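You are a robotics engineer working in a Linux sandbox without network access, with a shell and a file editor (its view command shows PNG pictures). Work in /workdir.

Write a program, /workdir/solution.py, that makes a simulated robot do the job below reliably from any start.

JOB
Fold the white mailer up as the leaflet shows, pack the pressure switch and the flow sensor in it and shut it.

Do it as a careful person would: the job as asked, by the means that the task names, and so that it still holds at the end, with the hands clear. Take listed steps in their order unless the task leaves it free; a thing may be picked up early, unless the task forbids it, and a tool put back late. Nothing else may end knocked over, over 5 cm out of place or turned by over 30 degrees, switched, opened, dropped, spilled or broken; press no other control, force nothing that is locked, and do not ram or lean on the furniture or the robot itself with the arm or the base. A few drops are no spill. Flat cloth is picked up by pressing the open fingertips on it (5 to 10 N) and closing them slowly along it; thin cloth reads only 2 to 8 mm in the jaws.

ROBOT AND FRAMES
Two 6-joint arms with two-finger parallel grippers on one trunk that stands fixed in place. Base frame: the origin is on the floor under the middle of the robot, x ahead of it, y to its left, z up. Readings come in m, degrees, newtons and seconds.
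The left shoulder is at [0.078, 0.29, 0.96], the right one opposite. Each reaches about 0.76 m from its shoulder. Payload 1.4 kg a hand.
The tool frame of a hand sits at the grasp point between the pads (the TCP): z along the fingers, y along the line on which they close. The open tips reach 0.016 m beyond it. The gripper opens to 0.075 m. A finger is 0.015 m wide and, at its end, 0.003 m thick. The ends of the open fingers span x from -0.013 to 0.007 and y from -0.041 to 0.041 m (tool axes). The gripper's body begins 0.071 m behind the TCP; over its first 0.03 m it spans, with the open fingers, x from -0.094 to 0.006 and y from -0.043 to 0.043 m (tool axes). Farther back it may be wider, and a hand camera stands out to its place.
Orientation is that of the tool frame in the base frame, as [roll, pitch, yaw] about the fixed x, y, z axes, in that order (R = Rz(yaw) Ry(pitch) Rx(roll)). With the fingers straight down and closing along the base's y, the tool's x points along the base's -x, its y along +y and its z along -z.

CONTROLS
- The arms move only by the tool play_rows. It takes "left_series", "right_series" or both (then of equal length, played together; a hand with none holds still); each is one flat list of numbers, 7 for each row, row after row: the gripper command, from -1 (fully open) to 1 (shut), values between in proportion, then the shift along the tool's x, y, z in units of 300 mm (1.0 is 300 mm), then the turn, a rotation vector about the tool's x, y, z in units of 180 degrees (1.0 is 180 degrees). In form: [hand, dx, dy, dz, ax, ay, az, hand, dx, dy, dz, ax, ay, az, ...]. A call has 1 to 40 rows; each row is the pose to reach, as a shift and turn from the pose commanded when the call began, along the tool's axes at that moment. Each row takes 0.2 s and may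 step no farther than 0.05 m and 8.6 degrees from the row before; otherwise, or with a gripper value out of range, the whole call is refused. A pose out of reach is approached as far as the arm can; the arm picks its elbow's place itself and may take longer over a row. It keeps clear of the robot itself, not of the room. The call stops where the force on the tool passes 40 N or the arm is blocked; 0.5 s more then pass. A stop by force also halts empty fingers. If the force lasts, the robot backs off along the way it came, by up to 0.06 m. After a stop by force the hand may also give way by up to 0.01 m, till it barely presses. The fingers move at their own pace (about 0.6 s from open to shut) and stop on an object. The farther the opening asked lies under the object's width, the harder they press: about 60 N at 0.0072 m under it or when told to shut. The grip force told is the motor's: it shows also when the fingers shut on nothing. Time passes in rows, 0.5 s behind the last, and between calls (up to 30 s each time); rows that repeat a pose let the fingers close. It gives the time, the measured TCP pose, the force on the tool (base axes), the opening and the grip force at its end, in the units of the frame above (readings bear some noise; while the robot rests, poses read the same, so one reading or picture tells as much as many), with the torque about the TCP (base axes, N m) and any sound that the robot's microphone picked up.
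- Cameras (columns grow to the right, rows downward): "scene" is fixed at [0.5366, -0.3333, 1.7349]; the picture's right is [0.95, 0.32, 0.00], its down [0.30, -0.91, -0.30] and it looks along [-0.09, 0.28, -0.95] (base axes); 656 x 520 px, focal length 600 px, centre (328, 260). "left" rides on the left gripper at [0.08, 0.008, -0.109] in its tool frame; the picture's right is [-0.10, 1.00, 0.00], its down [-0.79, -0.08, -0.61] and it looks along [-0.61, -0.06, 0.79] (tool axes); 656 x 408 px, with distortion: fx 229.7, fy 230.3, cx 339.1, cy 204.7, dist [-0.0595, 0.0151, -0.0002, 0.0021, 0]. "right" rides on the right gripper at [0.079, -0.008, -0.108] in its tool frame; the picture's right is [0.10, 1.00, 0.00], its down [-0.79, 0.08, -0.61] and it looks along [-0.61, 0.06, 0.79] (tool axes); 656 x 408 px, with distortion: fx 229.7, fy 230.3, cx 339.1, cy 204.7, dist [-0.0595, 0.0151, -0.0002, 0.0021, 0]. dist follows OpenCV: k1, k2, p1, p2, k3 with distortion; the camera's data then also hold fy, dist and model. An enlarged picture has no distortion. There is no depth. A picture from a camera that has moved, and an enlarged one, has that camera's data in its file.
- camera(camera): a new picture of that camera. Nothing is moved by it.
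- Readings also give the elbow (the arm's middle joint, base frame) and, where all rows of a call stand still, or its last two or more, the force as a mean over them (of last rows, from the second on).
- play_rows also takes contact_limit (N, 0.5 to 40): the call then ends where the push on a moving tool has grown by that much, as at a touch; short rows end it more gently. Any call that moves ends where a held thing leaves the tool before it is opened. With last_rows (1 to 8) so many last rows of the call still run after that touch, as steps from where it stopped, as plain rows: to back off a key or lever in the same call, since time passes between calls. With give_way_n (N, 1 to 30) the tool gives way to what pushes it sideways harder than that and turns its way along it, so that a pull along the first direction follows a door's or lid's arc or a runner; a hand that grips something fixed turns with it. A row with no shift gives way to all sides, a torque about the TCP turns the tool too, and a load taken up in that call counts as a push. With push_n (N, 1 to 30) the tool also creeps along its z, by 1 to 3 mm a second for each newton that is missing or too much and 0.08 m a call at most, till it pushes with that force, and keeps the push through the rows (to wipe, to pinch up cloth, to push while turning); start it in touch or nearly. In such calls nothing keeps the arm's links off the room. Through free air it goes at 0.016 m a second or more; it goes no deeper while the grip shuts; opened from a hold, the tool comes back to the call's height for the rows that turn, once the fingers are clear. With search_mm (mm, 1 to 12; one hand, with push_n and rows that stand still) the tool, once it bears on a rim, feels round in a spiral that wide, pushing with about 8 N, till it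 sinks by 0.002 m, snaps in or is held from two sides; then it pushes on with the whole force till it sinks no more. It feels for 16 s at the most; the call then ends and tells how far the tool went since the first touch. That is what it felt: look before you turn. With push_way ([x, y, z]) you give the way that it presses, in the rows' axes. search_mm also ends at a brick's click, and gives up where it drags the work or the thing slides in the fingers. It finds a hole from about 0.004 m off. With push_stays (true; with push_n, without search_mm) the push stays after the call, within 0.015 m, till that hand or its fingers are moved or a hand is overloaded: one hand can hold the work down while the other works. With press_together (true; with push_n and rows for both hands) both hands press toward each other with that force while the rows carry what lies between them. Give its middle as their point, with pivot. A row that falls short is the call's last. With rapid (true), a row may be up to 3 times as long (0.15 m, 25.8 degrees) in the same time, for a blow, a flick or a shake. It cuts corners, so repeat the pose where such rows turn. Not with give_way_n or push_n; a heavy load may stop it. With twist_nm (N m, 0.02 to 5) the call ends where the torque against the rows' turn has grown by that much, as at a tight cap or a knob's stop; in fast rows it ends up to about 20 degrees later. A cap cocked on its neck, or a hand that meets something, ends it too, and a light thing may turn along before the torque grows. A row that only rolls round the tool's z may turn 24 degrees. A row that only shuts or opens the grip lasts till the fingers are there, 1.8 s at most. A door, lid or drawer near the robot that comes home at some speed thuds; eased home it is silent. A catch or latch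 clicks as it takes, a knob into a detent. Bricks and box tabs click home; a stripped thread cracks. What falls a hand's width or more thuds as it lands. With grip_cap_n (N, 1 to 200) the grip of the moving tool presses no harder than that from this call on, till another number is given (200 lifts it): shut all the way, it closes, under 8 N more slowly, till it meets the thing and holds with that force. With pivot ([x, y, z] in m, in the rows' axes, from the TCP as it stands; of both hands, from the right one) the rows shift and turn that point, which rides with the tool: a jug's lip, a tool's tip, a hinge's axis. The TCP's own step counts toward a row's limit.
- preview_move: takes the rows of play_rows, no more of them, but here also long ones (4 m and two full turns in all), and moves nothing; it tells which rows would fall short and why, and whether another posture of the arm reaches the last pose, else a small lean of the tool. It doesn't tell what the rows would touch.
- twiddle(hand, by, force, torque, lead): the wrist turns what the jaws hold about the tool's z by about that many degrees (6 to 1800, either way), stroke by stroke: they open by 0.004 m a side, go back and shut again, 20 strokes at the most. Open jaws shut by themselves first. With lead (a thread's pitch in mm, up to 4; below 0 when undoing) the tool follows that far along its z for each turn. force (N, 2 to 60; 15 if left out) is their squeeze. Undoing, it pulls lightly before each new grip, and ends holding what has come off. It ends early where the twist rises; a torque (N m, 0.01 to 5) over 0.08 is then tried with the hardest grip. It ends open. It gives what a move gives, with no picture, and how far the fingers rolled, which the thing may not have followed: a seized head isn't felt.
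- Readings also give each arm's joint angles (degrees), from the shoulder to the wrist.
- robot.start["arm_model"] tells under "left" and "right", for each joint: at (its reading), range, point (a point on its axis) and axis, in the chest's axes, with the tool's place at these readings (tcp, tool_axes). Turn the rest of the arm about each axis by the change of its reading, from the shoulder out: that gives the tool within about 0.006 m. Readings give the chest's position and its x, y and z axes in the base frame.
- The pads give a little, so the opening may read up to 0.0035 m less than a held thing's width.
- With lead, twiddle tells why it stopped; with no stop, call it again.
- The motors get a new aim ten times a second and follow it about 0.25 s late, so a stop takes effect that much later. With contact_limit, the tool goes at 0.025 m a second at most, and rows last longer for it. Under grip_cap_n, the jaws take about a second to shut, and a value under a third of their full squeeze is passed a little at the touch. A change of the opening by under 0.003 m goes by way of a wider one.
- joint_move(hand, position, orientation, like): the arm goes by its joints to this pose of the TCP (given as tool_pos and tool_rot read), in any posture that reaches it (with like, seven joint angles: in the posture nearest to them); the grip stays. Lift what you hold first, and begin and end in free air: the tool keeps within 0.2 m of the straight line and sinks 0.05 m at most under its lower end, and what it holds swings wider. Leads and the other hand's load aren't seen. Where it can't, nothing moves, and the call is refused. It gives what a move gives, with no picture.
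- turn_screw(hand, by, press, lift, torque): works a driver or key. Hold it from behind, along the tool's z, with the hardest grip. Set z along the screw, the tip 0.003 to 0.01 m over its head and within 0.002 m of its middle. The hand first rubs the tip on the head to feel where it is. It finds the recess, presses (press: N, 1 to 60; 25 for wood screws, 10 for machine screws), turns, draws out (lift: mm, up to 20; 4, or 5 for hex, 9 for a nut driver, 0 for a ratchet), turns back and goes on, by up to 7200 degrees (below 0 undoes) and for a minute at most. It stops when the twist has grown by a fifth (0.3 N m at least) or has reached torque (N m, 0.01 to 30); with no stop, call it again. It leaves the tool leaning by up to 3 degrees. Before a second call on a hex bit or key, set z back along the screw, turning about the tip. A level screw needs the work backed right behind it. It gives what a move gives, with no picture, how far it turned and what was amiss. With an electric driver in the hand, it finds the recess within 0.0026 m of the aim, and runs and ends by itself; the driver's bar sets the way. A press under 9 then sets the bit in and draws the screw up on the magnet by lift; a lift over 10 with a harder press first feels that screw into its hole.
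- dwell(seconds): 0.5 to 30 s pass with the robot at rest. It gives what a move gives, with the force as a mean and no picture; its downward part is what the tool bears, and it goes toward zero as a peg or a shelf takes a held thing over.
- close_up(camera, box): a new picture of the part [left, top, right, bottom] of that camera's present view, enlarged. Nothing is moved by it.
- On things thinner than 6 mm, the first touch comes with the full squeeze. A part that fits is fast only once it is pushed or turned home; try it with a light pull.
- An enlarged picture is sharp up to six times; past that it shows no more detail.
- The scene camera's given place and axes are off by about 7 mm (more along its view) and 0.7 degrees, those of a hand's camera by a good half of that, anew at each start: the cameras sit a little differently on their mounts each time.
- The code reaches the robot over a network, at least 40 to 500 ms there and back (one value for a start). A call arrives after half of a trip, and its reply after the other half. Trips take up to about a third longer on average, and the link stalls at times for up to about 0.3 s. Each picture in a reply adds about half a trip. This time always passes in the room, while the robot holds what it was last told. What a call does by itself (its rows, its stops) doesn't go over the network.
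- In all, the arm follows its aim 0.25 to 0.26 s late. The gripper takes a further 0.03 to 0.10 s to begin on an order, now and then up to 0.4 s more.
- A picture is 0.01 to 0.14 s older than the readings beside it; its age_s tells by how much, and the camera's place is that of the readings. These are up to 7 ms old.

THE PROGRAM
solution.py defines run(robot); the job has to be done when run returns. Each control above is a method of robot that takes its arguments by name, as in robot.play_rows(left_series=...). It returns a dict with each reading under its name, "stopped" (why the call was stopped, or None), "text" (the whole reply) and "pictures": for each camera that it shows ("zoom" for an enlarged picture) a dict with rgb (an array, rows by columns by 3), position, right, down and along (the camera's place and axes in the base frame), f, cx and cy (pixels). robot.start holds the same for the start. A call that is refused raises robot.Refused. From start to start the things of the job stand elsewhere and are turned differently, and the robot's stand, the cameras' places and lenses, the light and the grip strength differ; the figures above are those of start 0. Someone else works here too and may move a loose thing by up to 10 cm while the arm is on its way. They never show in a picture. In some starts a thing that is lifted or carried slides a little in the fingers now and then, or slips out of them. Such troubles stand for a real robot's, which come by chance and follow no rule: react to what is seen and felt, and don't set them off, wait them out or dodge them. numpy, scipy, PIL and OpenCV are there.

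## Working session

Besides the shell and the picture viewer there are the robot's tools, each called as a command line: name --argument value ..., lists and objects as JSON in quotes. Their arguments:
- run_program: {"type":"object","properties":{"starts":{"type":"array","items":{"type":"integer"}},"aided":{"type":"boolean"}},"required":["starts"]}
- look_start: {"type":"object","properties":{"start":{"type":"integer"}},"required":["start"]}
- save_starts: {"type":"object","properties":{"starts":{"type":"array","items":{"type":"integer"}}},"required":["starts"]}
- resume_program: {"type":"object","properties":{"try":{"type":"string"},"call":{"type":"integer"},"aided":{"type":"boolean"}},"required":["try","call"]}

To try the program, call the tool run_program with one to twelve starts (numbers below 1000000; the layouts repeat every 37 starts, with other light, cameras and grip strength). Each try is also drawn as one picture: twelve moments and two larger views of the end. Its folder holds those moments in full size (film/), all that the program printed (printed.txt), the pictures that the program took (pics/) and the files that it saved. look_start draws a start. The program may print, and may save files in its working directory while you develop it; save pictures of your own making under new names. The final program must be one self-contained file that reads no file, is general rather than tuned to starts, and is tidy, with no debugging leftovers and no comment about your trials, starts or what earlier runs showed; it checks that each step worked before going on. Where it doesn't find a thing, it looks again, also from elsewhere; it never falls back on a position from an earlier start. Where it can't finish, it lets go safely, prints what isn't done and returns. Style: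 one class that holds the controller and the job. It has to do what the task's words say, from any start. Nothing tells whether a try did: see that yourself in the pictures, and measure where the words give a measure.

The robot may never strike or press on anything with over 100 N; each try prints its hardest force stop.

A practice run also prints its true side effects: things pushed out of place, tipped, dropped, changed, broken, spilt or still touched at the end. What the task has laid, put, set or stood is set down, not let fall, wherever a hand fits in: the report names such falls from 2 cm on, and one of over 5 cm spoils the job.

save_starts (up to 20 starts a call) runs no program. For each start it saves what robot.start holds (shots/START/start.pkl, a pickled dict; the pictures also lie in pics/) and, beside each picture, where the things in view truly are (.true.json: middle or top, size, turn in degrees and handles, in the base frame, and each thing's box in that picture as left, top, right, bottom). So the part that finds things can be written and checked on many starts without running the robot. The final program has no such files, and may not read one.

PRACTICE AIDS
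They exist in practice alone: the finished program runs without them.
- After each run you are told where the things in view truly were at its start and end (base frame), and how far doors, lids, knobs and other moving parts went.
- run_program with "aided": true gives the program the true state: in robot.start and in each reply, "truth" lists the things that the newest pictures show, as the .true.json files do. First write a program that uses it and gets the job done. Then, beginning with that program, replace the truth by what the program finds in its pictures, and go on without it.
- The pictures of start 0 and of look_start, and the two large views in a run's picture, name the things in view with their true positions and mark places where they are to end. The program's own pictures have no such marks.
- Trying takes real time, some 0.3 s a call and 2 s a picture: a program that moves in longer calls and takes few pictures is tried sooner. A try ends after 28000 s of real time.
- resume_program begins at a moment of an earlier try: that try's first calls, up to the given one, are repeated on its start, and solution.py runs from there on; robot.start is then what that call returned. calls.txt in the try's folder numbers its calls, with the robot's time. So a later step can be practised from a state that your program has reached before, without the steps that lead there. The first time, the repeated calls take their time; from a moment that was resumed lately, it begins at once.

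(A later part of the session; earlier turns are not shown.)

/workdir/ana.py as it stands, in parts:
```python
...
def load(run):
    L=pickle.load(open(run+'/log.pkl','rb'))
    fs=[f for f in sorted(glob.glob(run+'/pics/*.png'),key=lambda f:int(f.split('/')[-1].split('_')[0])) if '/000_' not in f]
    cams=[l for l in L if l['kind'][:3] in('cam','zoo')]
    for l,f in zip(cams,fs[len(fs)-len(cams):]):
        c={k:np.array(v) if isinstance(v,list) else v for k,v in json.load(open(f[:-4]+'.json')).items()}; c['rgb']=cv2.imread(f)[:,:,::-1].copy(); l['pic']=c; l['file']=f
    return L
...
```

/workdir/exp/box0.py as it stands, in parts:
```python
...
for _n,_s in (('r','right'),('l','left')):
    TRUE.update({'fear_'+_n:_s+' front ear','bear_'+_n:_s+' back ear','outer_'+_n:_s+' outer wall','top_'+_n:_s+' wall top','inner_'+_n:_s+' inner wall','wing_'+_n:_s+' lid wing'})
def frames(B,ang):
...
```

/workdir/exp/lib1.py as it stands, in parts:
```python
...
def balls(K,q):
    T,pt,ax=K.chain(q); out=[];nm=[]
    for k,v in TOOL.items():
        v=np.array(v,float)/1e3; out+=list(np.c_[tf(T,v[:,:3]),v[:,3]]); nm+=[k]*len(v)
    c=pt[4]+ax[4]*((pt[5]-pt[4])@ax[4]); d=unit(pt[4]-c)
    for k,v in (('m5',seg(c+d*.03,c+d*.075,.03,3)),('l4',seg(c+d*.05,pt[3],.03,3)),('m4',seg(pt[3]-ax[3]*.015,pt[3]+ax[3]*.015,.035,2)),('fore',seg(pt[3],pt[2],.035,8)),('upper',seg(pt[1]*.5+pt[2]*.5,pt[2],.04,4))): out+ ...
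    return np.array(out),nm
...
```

```bash
mkdir -p /workdir/src && cd /workdir && cat > src/a_geo.py <<'E'
"""Folds the white mailer, packs the pressure switch and the flow sensor in it and shuts it.

Lengths are in mm and angles in degrees. The world frame is the robot's base frame raised to the bench top.
The mailer's frame lies on the bench under the middle of its floor: u to its right, v toward its lid, z up.
"""
import itertools
from collections import namedtuple

import cv2
import numpy as np
from scipy.ndimage import map_coordinates
from scipy.optimize import least_squares
from scipy.spatial.transform import Rotation

inv, norm = np.linalg.inv, np.linalg.norm
X, Y, Z = np.eye(3)
LEFT, RIGHT = -1, 1
HANDS = {LEFT: "left", RIGHT: "right"}


# ---------------------------------------------------------------- poses

def cos(degrees):
    return np.cos(np.radians(degrees))


def sin(degrees):
    return np.sin(np.radians(degrees))


def atan(y, x):
    return np.degrees(np.arctan2(y, x))


def wrap(degrees):
    return (degrees + 180) % 360 - 180


def unit(v):
    v = np.asarray(v, float)
    return v / np.maximum(norm(v, axis=-1, keepdims=True), 1e-12)


def pose(position=(0, 0, 0), rotation=np.eye(3)):
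    position, rotation = np.asarray(position), np.asarray(rotation)
    out = np.zeros(np.broadcast_shapes(position.shape[:-1], rotation.shape[:-2]) + (4, 4))
    out[..., :3, :3], out[..., :3, 3], out[..., 3, 3] = rotation, position, 1
    return out


def turn(axis, degrees, about=(0, 0, 0)):
    """The motion that turns round an axis through a point; degrees may be an array."""
    a, b, c = axis
    cross = np.array([[0, -c, b], [c, 0, -a], [-b, a, 0]])
    degrees = np.asarray(degrees, float)[..., None, None]
    rotation = np.eye(3) + sin(degrees) * cross + (1 - cos(degrees)) * (cross @ cross)
    return pose(about - rotation @ about, rotation)


def lying(x, y, yaw):
    return pose((x, y, 0)) @ turn(Z, yaw)


def yaw_of(frame):
    return atan(frame[1, 0], frame[0, 0])


def nudge(six):
    """A small motion from three shifts and a rotation vector."""
    return pose(six[:3], Rotation.from_rotvec(six[3:6], degrees=True).as_matrix())


def carry(frame, points):
    """Points given in a frame (or in each of a stack of frames), in the frame's parent."""
    points = np.asarray(points, float)
    if points.ndim == 1:
        return frame[..., :3, :3] @ points + frame[..., :3, 3]
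    return points @ np.swapaxes(frame[..., :3, :3], -1, -2) + frame[..., None, :3, 3]


def aim(tip, along, camera_side):
    """The hand's pose with its fingertips at a point, its fingers along a direction and its camera to one side."""
    z = unit(along)
    x = unit(camera_side - z * (z @ camera_side))
    return pose(tip, np.column_stack([x, np.cross(z, x), z]))


def leaning(heading, lean):
    """The direction that leans from straight down toward a heading."""
    return np.array([cos(heading) * sin(lean), sin(heading) * sin(lean), -cos(lean)])


def apart(a, b):
    """Distance and angle between poses."""
    trace = (a[..., :3, :3] * b[..., :3, :3]).sum((-1, -2))
    return norm(a[..., :3, 3] - b[..., :3, 3], axis=-1), np.degrees(np.arccos(np.clip((trace - 1) / 2, -1, 1)))


def between(a, b, shares):
    shares = np.asarray(shares)[:, None]
    twist = Rotation.from_matrix(a[:3, :3].T @ b[:3, :3]).as_rotvec()
    return pose(a[:3, 3] + shares * (b[:3, 3] - a[:3, 3]), a[:3, :3] @ Rotation.from_rotvec(shares * twist).as_matrix())


# ---------------------------------------------------------------- the arms
# A hand's pose is that of its tool frame moved out to the fingertips.

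BENCH = 740.0
TIP = 16.0
JAWS = 75.0
SHOULDER_X, SHOULDER_Y, SHOULDER_Z = 60.0, 300.0, 960.0 - BENCH
UPPER_ARM, FOREARM, FOREARM_RISE, WRIST, PALM, PALM_OFFSET = 264.0, 245.0, 60.0, 74.0, 166.3 + TIP, 43.9
JOINT_RANGE = np.array([[-148, 173], [-88, 118], [2, 175], [-88, 88], [2, 178], [-118, 118]], float)
JOINT_ZERO = np.array([0, 0, 90, 0, 90, 0], float)
JOINT_STIFFNESS = np.array([330, 330, 330, 15, 16, 11]) * 1e3 * np.pi / 180
PARKED = np.array([-25, -15, 125, 60, 90, 0], float)


def chain(side, joints):
    """The hand's pose, and a point and the direction of each joint's axis, for one or many sets of joint angles."""
    top = SHOULDER_Z + UPPER_ARM + FOREARM_RISE
    points = np.array([[0, 0, SHOULDER_Z], [20, 0, SHOULDER_Z], [20, 0, SHOULDER_Z + UPPER_ARM], [20 + FOREARM, 0, top],
                       [20 + FOREARM + WRIST, 0, top], [55 + FOREARM + WRIST, 0, top]]) + (SHOULDER_X, -side * SHOULDER_Y, 0)
    axes = np.array([side * Z, Y, Y, Y, -side * Z, side * X])
    link, moved_points, moved_axes = np.eye(4), [], []
    for point, axis, angle in zip(points, axes, np.moveaxis(joints - JOINT_ZERO, -1, 0)):
        link = link @ turn(axis, angle, point)
        moved_points.append(carry(link, point))
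        moved_axes.append(link[..., :3, :3] @ axis)
    hand = link @ pose(points[4] + (PALM, 0, -PALM_OFFSET), np.column_stack([-Z, Y, X]))
    return hand, np.stack(moved_points, -2), np.stack(moved_axes, -2)


def solve(side, hand):
    """Joint angles for one or many poses of the hand. Out of reach, the elbow's angle falls below its range."""
    wrist = carry(hand, (-PALM_OFFSET, 0, -PALM)) - (SHOULDER_X, -side * SHOULDER_Y, SHOULDER_Z)
    pan = atan(wrist[..., 1], wrist[..., 0])
    local = turn(Z, -pan) @ hand
    pitch = atan(-local[..., 2, 2], local[..., 0, 2])
    swing = np.degrees(np.arcsin(np.clip(local[..., 1, 2], -1, 1)))
    roll = atan(local[..., 1, 0], local[..., 1, 1])
    out = norm(wrist[..., :2], axis=-1) - 20 - WRIST * cos(pitch)
    up = wrist[..., 2] + WRIST * sin(pitch)
    lower = np.hypot(FOREARM, FOREARM_RISE)
    stretch = (out ** 2 + up ** 2 - UPPER_ARM ** 2 - lower ** 2) / (2 * UPPER_ARM * lower)
    bend = np.degrees(np.arccos(np.clip(stretch, -1, 1)))
    shoulder = atan(out, up) - atan(lower * sin(bend), UPPER_ARM + lower * cos(bend))
    elbow = bend + atan(FOREARM_RISE, FOREARM)
    return np.stack([side * pan, shoulder, np.where(stretch < 1, elbow, 100 * (1 - stretch)),
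                     pitch - shoulder - elbow + 90, 90 - side * swing, side * roll], -1)


def beads(a, b, radius, count):
    return np.column_stack([np.linspace(a, b, count), np.full(count, radius)])


FINGER_BALLS = np.vstack([beads((0, 0, -6), (0, 0, -36), 8, 3), beads((-15, 0, -36), (-75, 0, -78), 14, 5),
                          beads((-15, 0, -66), (-40, 0, -66), 22, 2)])
PALM_BALLS = np.vstack([beads((x, -33, -95), (x, 33, -95), 10, 5) for x in (-86, -65, -44, -24, -4)]
                       + [beads((-44, 0, -126), (-44, 0, -186), 30, 4), beads((-20, 0, -142), (70, 0, -142), 7, 6),
                          [(86, 0, -138, 18)]])
HAND_BALLS = np.vstack([FINGER_BALLS, PALM_BALLS])
BALL_RADII = np.r_[HAND_BALLS[:, 3], [30] * 6, [35] * 10, [40] * 4]


def hull(side, joints):
    """Middles of the balls (of BALL_RADII) that stand for an arm's bulk; the fingers come first."""
    hand, points, axes = chain(side, joints)
    shoulder, elbow, wrist, swivel = (points[..., i, :] for i in (1, 2, 3, 4))
    motor, across = -side * axes[..., 4, :], axes[..., 3, :]
    rods = ((swivel + 30 * motor, swivel + 75 * motor, 3), (swivel + 50 * motor, wrist, 3),
            (wrist - 15 * across, wrist + 15 * across, 2), (wrist, elbow, 8), ((shoulder + elbow) / 2, elbow, 4))
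    return np.concatenate([carry(hand, HAND_BALLS[:, :3])] + [np.linspace(a, b, n, axis=-2) for a, b, n in rods], -2)


def joint_room(joints):
    """Degrees left to the nearest end of a joint's range; a nearly straight elbow counts as an end."""
    return np.minimum(joints - JOINT_RANGE[:, 0] - (0, 0, 22, 0, 10, 0), JOINT_RANGE[:, 1] - joints - (0, 0, 10, 0, 10, 0))


def trunk_room(balls):
    """Clearance of an arm's balls from the robot's shoulder beam."""
    ahead = np.maximum(balls[..., 0] - 160, 0)
    beyond = np.maximum(np.abs(balls[..., 2] + BENCH - 820.5) - 35.5, 0)
    return (np.hypot(ahead, beyond) - BALL_RADII).min(-1)


# ---------------------------------------------------------------- the mailer

Panel = namedtuple("Panel", "parent hinge axis outline")
CARD = 3.0


def cut_panels():
    """The blank as it lies flat. Panels that come in pairs are named (kind, side)."""
    def both(half):
        return half + [(-u, v) for u, v in half[::-1] if u]

    ear = [(80, 54.7), (123, 54.7), (126.8, 58.8), (126.8, 88.6), (102, 103.2), (80, 104.8)]
    cut = {"floor": (None, (0, 0), X, both([(83.3, -51.5), (83.3, 51.5)])),
           "front": ("floor", (0, -51.5), -X, both([(0, -95.6), (5.5, -97), (9.3, -101), (10.9, -106.6), (80, -106.6), (80, -51.5)])),
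           "back": ("floor", (0, 51.5), X, both([(80, 51.5), (80, 106.6)])),
           "lid": ("back", (0, 106.6), X, both([(72.1, 106.6), (72.1, 206.1)])),
           "tuck": ("lid", (0, 206.1), X, both([(67, 206.1), (67, 235), (65.5, 242.3), (61.3, 248.5), (55, 252.7), (48, 254.2)]))}
    for side in HANDS:
        pairs = {"front ear": ("front", [(u, -v) for u, v in ear[::-1]]),
                 "back ear": ("back", ear),
                 "outer": ("floor", [(83.3, -51.5), (88, -53.1), (138.4, -53.1), (138.4, 53.1), (88, 53.1), (83.3, 51.5)]),
                 "top": (("outer", side), [(138.4, -49), (145.1, -48.7), (145.1, 48.7), (138.4, 49)]),
                 "inner": (("top", side), [(145.1, -48.7), (197.3, -45.8), (197.3, 45.8), (145.1, 48.7)]),
                 "wing": ("lid", [(72.1, 108.8), (79, 110), (87, 114), (95, 120.5), (103, 129.5), (110, 139.5),
                                  (117.3, 151.3), (117.3, 183.3), (72.1, 199)])}
        for kind, (parent, outline) in pairs.items():
            cut[kind, side] = (parent, (side * outline[0][0], 0), -side * Y, [(side * u, v) for u, v in outline][::side])
    return {name: Panel(parent, np.r_[hinge, CARD / 2], axis, np.column_stack([outline, np.full(len(outline), CARD / 2)]))
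            for name, (parent, hinge, axis, outline) in cut.items()}


PANELS = cut_panels()


def folded(name, angles):
    """The motion that takes a panel from the flat blank to where the creases' angles put it."""
    panel = PANELS[name]
    if panel.parent is None:
        return np.eye(4)
    return folded(panel.parent, angles) @ turn(panel.axis, angles.get(name, 0), panel.hinge)
E
cat > fmap.py <<'E'
exec(open('/workdir/src/a_geo.py').read())
np.set_printoptions(precision=1,suppress=True,linewidth=200)
def margins(side,T):
    q=solve(side,T); B=hull(side,q); j=joint_room(q)
    return j.min(-2),trunk_room(B).min(-1),(B[...,10:,2]-BALL_RADII[10:]).min((-1,-2))
def fmap(side,P,yaws,xs=(330,360,390,420,450),ys=(160,120,80,40,0,-40,-80),title=''):
    P=np.array(P); print(title,'table',round(margins(side,lying(390,50,yaws[0])@P)[2]),' cols y',ys)
    print('    '+''.join(f'yaw {w}'.ljust(len(ys)*3+2) for w in yaws))
    for x in xs[::-1]:
        row=f'{x} '
        for w in yaws:
            j,t,_=margins(side,np.array([lying(x,y,w) for y in ys])[:,None]@P)
            row+=''.join((f' j{a.argmin()+1}' if a.min()<3 else ' bm' if b<20 else f'{int(min(a.min(),b/2,99)):3d}') for a,b in zip(j,t))+' |'
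        print(row)
def grip(name,ang,p,head,cam,o=0): return folded(name,ang)@aim(np.r_[p,1.5+o],(cos(head),sin(head),0),np.array(cam,float))
E
python3 - <<'E'
exec(open('/workdir/fmap.py').read())
import pickle
s=pickle.load(open('/workdir/shots/3/start.pkl','rb'))
for sd,h in HANDS.items():
    q=np.array(s[h+'_joint angles'])[[0,1,3,4,5,6]]; T=chain(sd,q)[0]; print(carry(T,(0,0,-16))+(0,0,740),np.array(s[h+'_tool_pos'])*1e3,solve(sd,T)-q)
W=(-10,-25,-40,-55,-70,-85)
for U,sl in ((50,20),(60,35)):
    fmap(LEFT,[grip('front',{'front':a},(U,-51.5-r),90-sl,-X) for a,r in ((30,65),(42,22),(80,22),(110,22),(138,22))],W,title=f'front {U} {sl}')
for sl in (38,50):
    fmap(LEFT,[turn(X,t,(0,-51.5,0))@grip(('back ear',-1),{'back':a},(-92-d*cos(sl),83+d*sin(sl)),-sl,-Y) for a,t,d in ((0,27,50),(42,0,0),(90,0,50),(138,0,0))],W,title=f'back left {sl}')
fmap(RIGHT,[turn(X,t,(0,-51.5,0))@grip(('back ear',1),{'back':a},(92+d*cos(38),83+d*sin(38)),180+38,-Y) for a,t,d in ((55,0,50),(90,0,50),(138,0,0))],W,title='back right')
fmap(RIGHT,[grip('front',{'front':a},(45,-51.5-r),90,-X) for a,r in ((39,70),(84,30))],W,title='tilt right')
E
```

```text
[362.6 470.5 952.1] [362.6 470.5 952.1] [ 0.  0. -0. -0.  0.  0.]
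[ 227.7 -495.  1022.5] [ 227.2 -495.1 1022.6] [-0. -0.  0.  0.  0.  0.]
front 50 20 table 42  cols y (160, 120, 80, 40, 0, -40, -80)
    yaw -10                yaw -25                yaw -40                yaw -55                yaw -70                yaw -85                
450  j3 j3 j3 j3 j3 j3 j3 | 16 j3 j3 j3 j3 j3 j3 | 16 16 16 j3 j3 j3 j3 |  3  5 j3 j3 j3 j3 j3 | j3 j3 j3 j3 j3 j3 j3 | j3 j3 j3 j3 j3 j3 j3 |
420  j3 j3 j3 j3 j3 j3 j3 | 16 j3 j3 j3 j3 j3 j3 | 16 16 16 j3 j3 j3 j3 | 12 12 12 12  7 j3 j3 | j4 j4 j3 j3 j3 j3 j3 | j3 j3 j3 j3 j3 j3 j3 |
390  j3 j3 j3 j3 j3 j3 j3 | 17 j4 j3 j3 j3 j3 j3 | 13 13 13 j3 j3 j3 j3 | bm bm bm bm bm bm j3 | bm bm bm bm j3 j3 j3 | j4 j4 j3 j3 j3 j3 j3 |
360  j3 j3 j3 j3 j3 j3 j3 | 14 j4 j3 j3 j3 j3 j3 | bm bm bm bm j3 j3 j3 | bm bm bm bm bm bm j3 | bm bm bm bm bm bm j3 | j3 bm j4 j4 j3 j3 j3 |
330  j4 j3 j3 j3 j3 j3 j3 | bm j4 j3 j3 j3 j3 j3 | bm bm bm j4 j3 j3 j3 | bm bm bm bm bm j3 j3 | bm bm bm bm bm bm bm | j3 bm bm bm bm j3 j3 |
front 60 35 table 35  cols y (160, 120, 80, 40, 0, -40, -80)
    yaw -10                yaw -25                yaw -40                yaw -55                yaw -70                yaw -85                
450  12 j3 j3 j3 j3 j3 j3 | 14 13 12 j3 j3 j3 j3 | 20 18 17 15 15 j3 j3 | 11 13 15 16 18 19 14 | bm bm bm bm j3 j3 j3 | j3 j3 j3 j3 j3 j3 j3 |
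420  12 j3 j3 j3 j3 j3 j3 | 13 12 12 j3 j3 j3 j3 | 17 16 15 14 13 j3 j3 | bm bm bm bm bm bm bm | bm bm bm bm bm bm j3 | j4 j4 j4 j3 j3 j3 j3 |
390  12 j3 j3 j3 j3 j3 j3 | 12 12 12 j3 j3 j3 j3 | 12 12 12 12 12 j3 j3 | bm bm bm bm bm bm bm | bm bm bm bm bm bm bm | j4 j4 bm bm bm j3 j3 |
360  13 j4 j3 j3 j3 j3 j3 | 12 12 12 j3 j3 j3 j3 | bm bm bm bm bm j3 j3 | bm bm bm bm bm bm bm | bm bm bm bm bm bm bm | j4 j4 bm bm bm bm j3 |
330  14 j4 j3 j3 j3 j3 j3 | bm bm bm j3 j3 j3 j3 | bm bm bm bm bm j3 j3 | bm bm bm bm bm bm bm | bm bm bm bm bm bm bm | j4 j3 bm bm bm bm bm |
back left 38 table 16  cols y (160, 120, 80, 40, 0, -40, -80)
    yaw -10                yaw -25                yaw -40                yaw -55                yaw -70                yaw -85                
450  j3 j3 j3 j4 j4 j4 j4 | j3 j3 j3  3  8 12  9 | j4 j4 j4 bm bm 10 11 | j4 j4 j4 j4  4  4  5 | j3 j3 j3 j3 j3 j3 j3 | j3 j3 j3 j3 j3 j3 j3 |
420  j3 j3 j3 j4 j4 j4 j4 | j3 j3 j3 j3 bm bm j4 | j4 j4 j4 j3 bm bm bm | j4 j4 j4 j4 bm bm bm | j3 j3 j3 j4 j4 j4  5 | j3 j3 j3 j3 j3 j3 j3 |
390  j3 j3 j4 j4 j4 j4 j4 | j3 j3 j3 j3 j3 j4 j4 | j4 j4 j4 j3 j3 bm bm | j4 j4 j4 j4 j4 bm bm | j4 j4 j4 j4 j4 j4 bm | j3 j3 j3 j3 j3 j3 j3 |
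360  j3 j4 j4 j4 j4 j4 j4 | j3 j3 j3 j3 j3 j4 j4 | j4 j4 j3 j3 j3 j3 bm | j4 j4 j4 j4 j4 bm bm | j4 j4 j4 j4 j4 j4 bm | j3 j3 j3 j3 j3 j3 j3 |
330  j3 j4 j4 j2 j2 j4 j4 | j3 j3 j3 j3 j4 j4 j4 | j4 j4 j3 j3 j3 j3 j3 | j2 j4 j4 j4 j4 j3 bm | j4 j4 j4 j4 j4 j4 j4 | j4 j4 j4 j4 j4 j4 j4 |
back left 50 table 38  cols y (160, 120, 80, 40, 0, -40, -80)
    yaw -10                yaw -25                yaw -40                yaw -55                yaw -70                yaw -85                
450  bm bm bm bm bm bm bm | 11  9  8  9 13 18 20 | j4  5 11  9  8  9 11 | j3 j4 j4 j4 j4  9  8 | j3 j3 j3 j3 j3 j3 j3 | j3 j3 j3 j3 j3 j3 j3 |
420  j3 bm bm j3 j3 j3 j3 | bm bm bm bm bm bm bm | j3  3 10  9  8  9 11 | j4 j4 j4 j4  5  9  8 | j3 j3 j3 j3 j3 j3 j3 | j3 j3 j3 j3 j3 j3 j3 |
390  j3 j3 j3 j3 j3 j3 j4 | j3 j3 j3 bm bm bm bm | j3 j3 bm bm bm bm bm | j4 j4 j4 j4 10  9  8 | j3 j3 j3 j4 j3 j3 j3 | j3 j3 j3 j3 j3 j3 j3 |
360  j3 j3 j3 j3 j4 j4 j4 | j3 j3 j3 j3 bm bm bm | j3 j3 j3 bm bm bm bm | j4 j4 j3 j3 bm bm bm | j4 j4 j4 j4 j4 j4 j4 | j3 j3 j3 j3 j3 j3 j3 |
330  j3 j3 j3 j3 j4 j4 j4 | j3 j3 j3 j3 j3 j3 j3 | j3 j3 j3 j3 bm bm bm | j4 j4 j3 j3 bm bm bm | j4 j4 j4 j4 j4 j4 bm | j3 j3 j3 j3 j3 j3 j3 |
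back right table -59  cols y (160, 120, 80, 40, 0, -40, -80)
    yaw -10                yaw -25                yaw -40                yaw -55                yaw -70                yaw -85                
450  j3 j3 j3 j3 j3 j3 j3 | j3 j3 j3 j3 j3 j3 j3 | j3 j3 j3 j3 j3 j3 j3 | j3 j3 j3 j3 j3 j3 j3 | j3 j3 j3 j3 j3 j3 j3 | j3 j3 j3 j3 j3 j3 j3 |
420  j3 j3 j3 j3 j3 j3 j3 | j3 j3 j3 j3 j3 j3 j3 | j3 j3 j3 j3 j3 j3 j3 | j3 j3 j3 j3 j3 j3 j3 | j3 j3 j3 j3 j3 j3 j3 | j3 j3 j3 j3 j3 j3 j3 |
390  j3 j3 j3 j3 j3 j3 j3 | j3 j3 j3 j3 j3 j3 j3 | j3 j3 j3 j3 j3 j3 j3 | j3 j3 j3 j3 j3 j3 j3 | j3 j3 j3 j3 j3 j3 j3 | j3 j3 j3 j3 j3 j3 j3 |
360  j3 j3 j3 j3 j3 j3 j3 | j3 j3 j3 j3 j3 j3 j3 | j3 j3 j3 j3 j3 j3 j3 | j3 j3 j3 j3 j3 j3 j3 | j3 j3 j3 j3 j3 j3 j3 | j3 j3 j3 j3 j3 j4 j4 |
330  j3 j3 j3 j3 j3 j3 j3 | j3 j3 j3 j3 j3 j3 j3 | j3 j3 j3 j3 j3 j3 j3 | j3 j3 j3 j3 j3 j3 j3 | j3 j3 j3 j3 j3 j3 j3 | 14 13  9  4 j4 j4 j4 |
tilt right table 70  cols y (160, 120, 80, 40, 0, -40, -80)
    yaw -10                yaw -25                yaw -40                yaw -55                yaw -70                yaw -85                
450  j3 j3 j3 10 25 28 27 | j3 j3 21 31 35 33 30 | j3 26 29 26 24 24 25 | 20 24 19 14 11  9  8 | j6  5  9 11  5 j3 j3 | j6 j6 j6 j6 j6 j6 j3 |
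420  j3 j3 16 29 29 28 27 | j3 23 33 36 36 33 30 | 25 27 22 19 17 17 18 | 18 20 14  8  4 j3 j3 | j6 j6  5  6 j3 j3 j3 | j6 j6 j6 j6 j6 j6 j3 |
390  j3 16 30 31 29 28 27 | 20 33 31 29 28 29 30 | 22 21 16 12 10  9 11 | bm bm bm j3 j3 j3 j3 | j6 j6 j6 j3 j3 j3 j3 | j6 j6 j6 j6 j6 j6 j3 |
360  12 30 35 32 29 28 27 | 28 27 24 21 20 22 25 | bm bm bm bm bm j3 bm | bm bm bm j3 j3 j3 j3 | j6 j6 j6 j3 j3 j3 j3 | j6 j6 j6 j6 j6 j6 j6 |
330  29 36 36 32 30 28 27 | 13 13 13 13 13 13 13 | bm bm bm j3 j3 j3 j3 | bm bm j3 j3 j3 j3 j3 | j6 j6 j6 j6 j3 j3 j4 | j6 j6 j6 j6 j6 j6 j6 |
```

```bash
cd /workdir && ls && ls exp src && cat src/a_geo.py
```

```text
ana.py
cal1.py
cal2.py
cal3.py
cal4.py
cal5.py
clr.py
dry.py
exp
fmap.py
g1.py
geo0.py
lay.py
mk.py
mont.py
pics
reach.py
rect.py
runs
shots
show.sh
solution.py
src
st1.py
start0
v
exp:
box0.py
e1.py
e10.py
e11.py
e12.py
e13.py
e14.py
e2.py
e3.py
e4.py
e5.py
e6.py
e7.py
e8.py
e9.py
lib0.py
lib1.py
vis0.py

src:
a_geo.py
"""Folds the white mailer, packs the pressure switch and the flow sensor in it and shuts it.

Lengths are in mm and angles in degrees. The world frame is the robot's base frame raised to the bench top.
The mailer's frame lies on the bench under the middle of its floor: u to its right, v toward its lid, z up.
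"""
import itertools
from collections import namedtuple

import cv2
import numpy as np
from scipy.ndimage import map_coordinates
from scipy.optimize import least_squares
from scipy.spatial.transform import Rotation

inv, norm = np.linalg.inv, np.linalg.norm
X, Y, Z = np.eye(3)
LEFT, RIGHT = -1, 1
HANDS = {LEFT: "left", RIGHT: "right"}


# ---------------------------------------------------------------- poses

def cos(degrees):
    return np.cos(np.radians(degrees))


def sin(degrees):
    return np.sin(np.radians(degrees))


def atan(y, x):
    return np.degrees(np.arctan2(y, x))


def wrap(degrees):
    return (degrees + 180) % 360 - 180


def unit(v):
    v = np.asarray(v, float)
    return v / np.maximum(norm(v, axis=-1, keepdims=True), 1e-12)


def pose(position=(0, 0, 0), rotation=np.eye(3)):
    position, rotation = np.asarray(position), np.asarray(rotation)
    out = np.zeros(np.broadcast_shapes(position.shape[:-1], rotation.shape[:-2]) + (4, 4))
    out[..., :3, :3], out[..., :3, 3], out[..., 3, 3] = rotation, position, 1
    return out


def turn(axis, degrees, about=(0, 0, 0)):
    """The motion that turns round an axis through a point; degrees may be an array."""
    a, b, c = axis
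    cross = np.array([[0, -c, b], [c, 0, -a], [-b, a, 0]])
    degrees = np.asarray(degrees, float)[..., None, None]
    rotation = np.eye(3) + sin(degrees) * cross + (1 - cos(degrees)) * (cross @ cross)
    return pose(about - rotation @ about, rotation)


def lying(x, y, yaw):
    return pose((x, y, 0)) @ turn(Z, yaw)


def yaw_of(frame):
    return atan(frame[1, 0], frame[0, 0])


def nudge(six):
    """A small motion from three shifts and a rotation vector."""
    return pose(six[:3], Rotation.from_rotvec(six[3:6], degrees=True).as_matrix())


def carry(frame, points):
    """Points given in a frame (or in each of a stack of frames), in the frame's parent."""
    points = np.asarray(points, float)
    if points.ndim == 1:
        return frame[..., :3, :3] @ points + frame[..., :3, 3]
    return points @ np.swapaxes(frame[..., :3, :3], -1, -2) + frame[..., None, :3, 3]


def aim(tip, along, camera_side):
    """The hand's pose with its fingertips at a point, its fingers along a direction and its camera to one side."""
    z = unit(along)
    x = unit(camera_side - z * (z @ camera_side))
    return pose(tip, np.column_stack([x, np.cross(z, x), z]))


def leaning(heading, lean):
    """The direction that leans from straight down toward a heading."""
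    return np.array([cos(heading) * sin(lean), sin(heading) * sin(lean), -cos(lean)])


def apart(a, b):
    """Distance and angle between poses."""
    trace = (a[..., :3, :3] * b[..., :3, :3]).sum((-1, -2))
    return norm(a[..., :3, 3] - b[..., :3, 3], axis=-1), np.degrees(np.arccos(np.clip((trace - 1) / 2, -1, 1)))


def between(a, b, shares):
    shares = np.asarray(shares)[:, None]
    twist = Rotation.from_matrix(a[:3, :3].T @ b[:3, :3]).as_rotvec()
    return pose(a[:3, 3] + shares * (b[:3, 3] - a[:3, 3]), a[:3, :3] @ Rotation.from_rotvec(shares * twist).as_matrix())


# ---------------------------------------------------------------- the arms
# A hand's pose is that of its tool frame moved out to the fingertips.

BENCH = 740.0
TIP = 16.0
JAWS = 75.0
SHOULDER_X, SHOULDER_Y, SHOULDER_Z = 60.0, 300.0, 960.0 - BENCH
UPPER_ARM, FOREARM, FOREARM_RISE, WRIST, PALM, PALM_OFFSET = 264.0, 245.0, 60.0, 74.0, 166.3 + TIP, 43.9
JOINT_RANGE = np.array([[-148, 173], [-88, 118], [2, 175], [-88, 88], [2, 178], [-118, 118]], float)
JOINT_ZERO = np.array([0, 0, 90, 0, 90, 0], float)
JOINT_STIFFNESS = np.array([330, 330, 330, 15, 16, 11]) * 1e3 * np.pi / 180
PARKED = np.array([-25, -15, 125, 60, 90, 0], float)


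def chain(side, joints):
    """The hand's pose, and a point and the direction of each joint's axis, for one or many sets of joint angles."""
    top = SHOULDER_Z + UPPER_ARM + FOREARM_RISE
    points = np.array([[0, 0, SHOULDER_Z], [20, 0, SHOULDER_Z], [20, 0, SHOULDER_Z + UPPER_ARM], [20 + FOREARM, 0, top],
                       [20 + FOREARM + WRIST, 0, top], [55 + FOREARM + WRIST, 0, top]]) + (SHOULDER_X, -side * SHOULDER_Y, 0)
    axes = np.array([side * Z, Y, Y, Y, -side * Z, side * X])
    link, moved_points, moved_axes = np.eye(4), [], []
    for point, axis, angle in zip(points, axes, np.moveaxis(joints - JOINT_ZERO, -1, 0)):
        link = link @ turn(axis, angle, point)
        moved_points.append(carry(link, point))
        moved_axes.append(link[..., :3, :3] @ axis)
    hand = link @ pose(points[4] + (PALM, 0, -PALM_OFFSET), np.column_stack([-Z, Y, X]))
    return hand, np.stack(moved_points, -2), np.stack(moved_axes, -2)


def solve(side, hand):
    """Joint angles for one or many poses of the hand. Out of reach, the elbow's angle falls below its range."""
    wrist = carry(hand, (-PALM_OFFSET, 0, -PALM)) - (SHOULDER_X, -side * SHOULDER_Y, SHOULDER_Z)
    pan = atan(wrist[..., 1], wrist[..., 0])
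    local = turn(Z, -pan) @ hand
    pitch = atan(-local[..., 2, 2], local[..., 0, 2])
    swing = np.degrees(np.arcsin(np.clip(local[..., 1, 2], -1, 1)))
    roll = atan(local[..., 1, 0], local[..., 1, 1])
    out = norm(wrist[..., :2], axis=-1) - 20 - WRIST * cos(pitch)
    up = wrist[..., 2] + WRIST * sin(pitch)
    lower = np.hypot(FOREARM, FOREARM_RISE)
    stretch = (out ** 2 + up ** 2 - UPPER_ARM ** 2 - lower ** 2) / (2 * UPPER_ARM * lower)
    bend = np.degrees(np.arccos(np.clip(stretch, -1, 1)))
    shoulder = atan(out, up) - atan(lower * sin(bend), UPPER_ARM + lower * cos(bend))
    elbow = bend + atan(FOREARM_RISE, FOREARM)
    return np.stack([side * pan, shoulder, np.where(stretch < 1, elbow, 100 * (1 - stretch)),
                     pitch - shoulder - elbow + 90, 90 - side * swing, side * roll], -1)


def beads(a, b, radius, count):
    return np.column_stack([np.linspace(a, b, count), np.full(count, radius)])


FINGER_BALLS = np.vstack([beads((0, 0, -6), (0, 0, -36), 8, 3), beads((-15, 0, -36), (-75, 0, -78), 14, 5),
                          beads((-15, 0, -66), (-40, 0, -66), 22, 2)])
PALM_BALLS = np.vstack([beads((x, -33, -95), (x, 33, -95), 10, 5) for x in (-86, -65, -44, -24, -4)]
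                       + [beads((-44, 0, -126), (-44, 0, -186), 30, 4), beads((-20, 0, -142), (70, 0, -142), 7, 6),
                          [(86, 0, -138, 18)]])
HAND_BALLS = np.vstack([FINGER_BALLS, PALM_BALLS])
BALL_RADII = np.r_[HAND_BALLS[:, 3], [30] * 6, [35] * 10, [40] * 4]


def hull(side, joints):
    """Middles of the balls (of BALL_RADII) that stand for an arm's bulk; the fingers come first."""
    hand, points, axes = chain(side, joints)
    shoulder, elbow, wrist, swivel = (points[..., i, :] for i in (1, 2, 3, 4))
    motor, across = -side * axes[..., 4, :], axes[..., 3, :]
    rods = ((swivel + 30 * motor, swivel + 75 * motor, 3), (swivel + 50 * motor, wrist, 3),
            (wrist - 15 * across, wrist + 15 * across, 2), (wrist, elbow, 8), ((shoulder + elbow) / 2, elbow, 4))
    return np.concatenate([carry(hand, HAND_BALLS[:, :3])] + [np.linspace(a, b, n, axis=-2) for a, b, n in rods], -2)


def joint_room(joints):
    """Degrees left to the nearest end of a joint's range; a nearly straight elbow counts as an end."""
    return np.minimum(joints - JOINT_RANGE[:, 0] - (0, 0, 22, 0, 10, 0), JOINT_RANGE[:, 1] - joints - (0, 0, 10, 0, 10, 0))


def trunk_room(balls):
    """Clearance of an arm's balls from the robot's shoulder beam."""
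    ahead = np.maximum(balls[..., 0] - 160, 0)
    beyond = np.maximum(np.abs(balls[..., 2] + BENCH - 820.5) - 35.5, 0)
    return (np.hypot(ahead, beyond) - BALL_RADII).min(-1)


# ---------------------------------------------------------------- the mailer

Panel = namedtuple("Panel", "parent hinge axis outline")
CARD = 3.0


def cut_panels():
    """The blank as it lies flat. Panels that come in pairs are named (kind, side)."""
    def both(half):
        return half + [(-u, v) for u, v in half[::-1] if u]

    ear = [(80, 54.7), (123, 54.7), (126.8, 58.8), (126.8, 88.6), (102, 103.2), (80, 104.8)]
    cut = {"floor": (None, (0, 0), X, both([(83.3, -51.5), (83.3, 51.5)])),
           "front": ("floor", (0, -51.5), -X, both([(0, -95.6), (5.5, -97), (9.3, -101), (10.9, -106.6), (80, -106.6), (80, -51.5)])),
           "back": ("floor", (0, 51.5), X, both([(80, 51.5), (80, 106.6)])),
           "lid": ("back", (0, 106.6), X, both([(72.1, 106.6), (72.1, 206.1)])),
           "tuck": ("lid", (0, 206.1), X, both([(67, 206.1), (67, 235), (65.5, 242.3), (61.3, 248.5), (55, 252.7), (48, 254.2)]))}
    for side in HANDS:
        pairs = {"front ear": ("front", [(u, -v) for u, v in ear[::-1]]),
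                 "back ear": ("back", ear),
                 "outer": ("floor", [(83.3, -51.5), (88, -53.1), (138.4, -53.1), (138.4, 53.1), (88, 53.1), (83.3, 51.5)]),
                 "top": (("outer", side), [(138.4, -49), (145.1, -48.7), (145.1, 48.7), (138.4, 49)]),
                 "inner": (("top", side), [(145.1, -48.7), (197.3, -45.8), (197.3, 45.8), (145.1, 48.7)]),
                 "wing": ("lid", [(72.1, 108.8), (79, 110), (87, 114), (95, 120.5), (103, 129.5), (110, 139.5),
                                  (117.3, 151.3), (117.3, 183.3), (72.1, 199)])}
        for kind, (parent, outline) in pairs.items():
            cut[kind, side] = (parent, (side * outline[0][0], 0), -side * Y, [(side * u, v) for u, v in outline][::side])
    return {name: Panel(parent, np.r_[hinge, CARD / 2], axis, np.column_stack([outline, np.full(len(outline), CARD / 2)]))
            for name, (parent, hinge, axis, outline) in cut.items()}


PANELS = cut_panels()


def folded(name, angles):
    """The motion that takes a panel from the flat blank to where the creases' angles put it."""
    panel = PANELS[name]
    if panel.parent is None:
        return np.eye(4)
    return folded(panel.parent, angles) @ turn(panel.axis, angles.get(name, 0), panel.hinge)
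```

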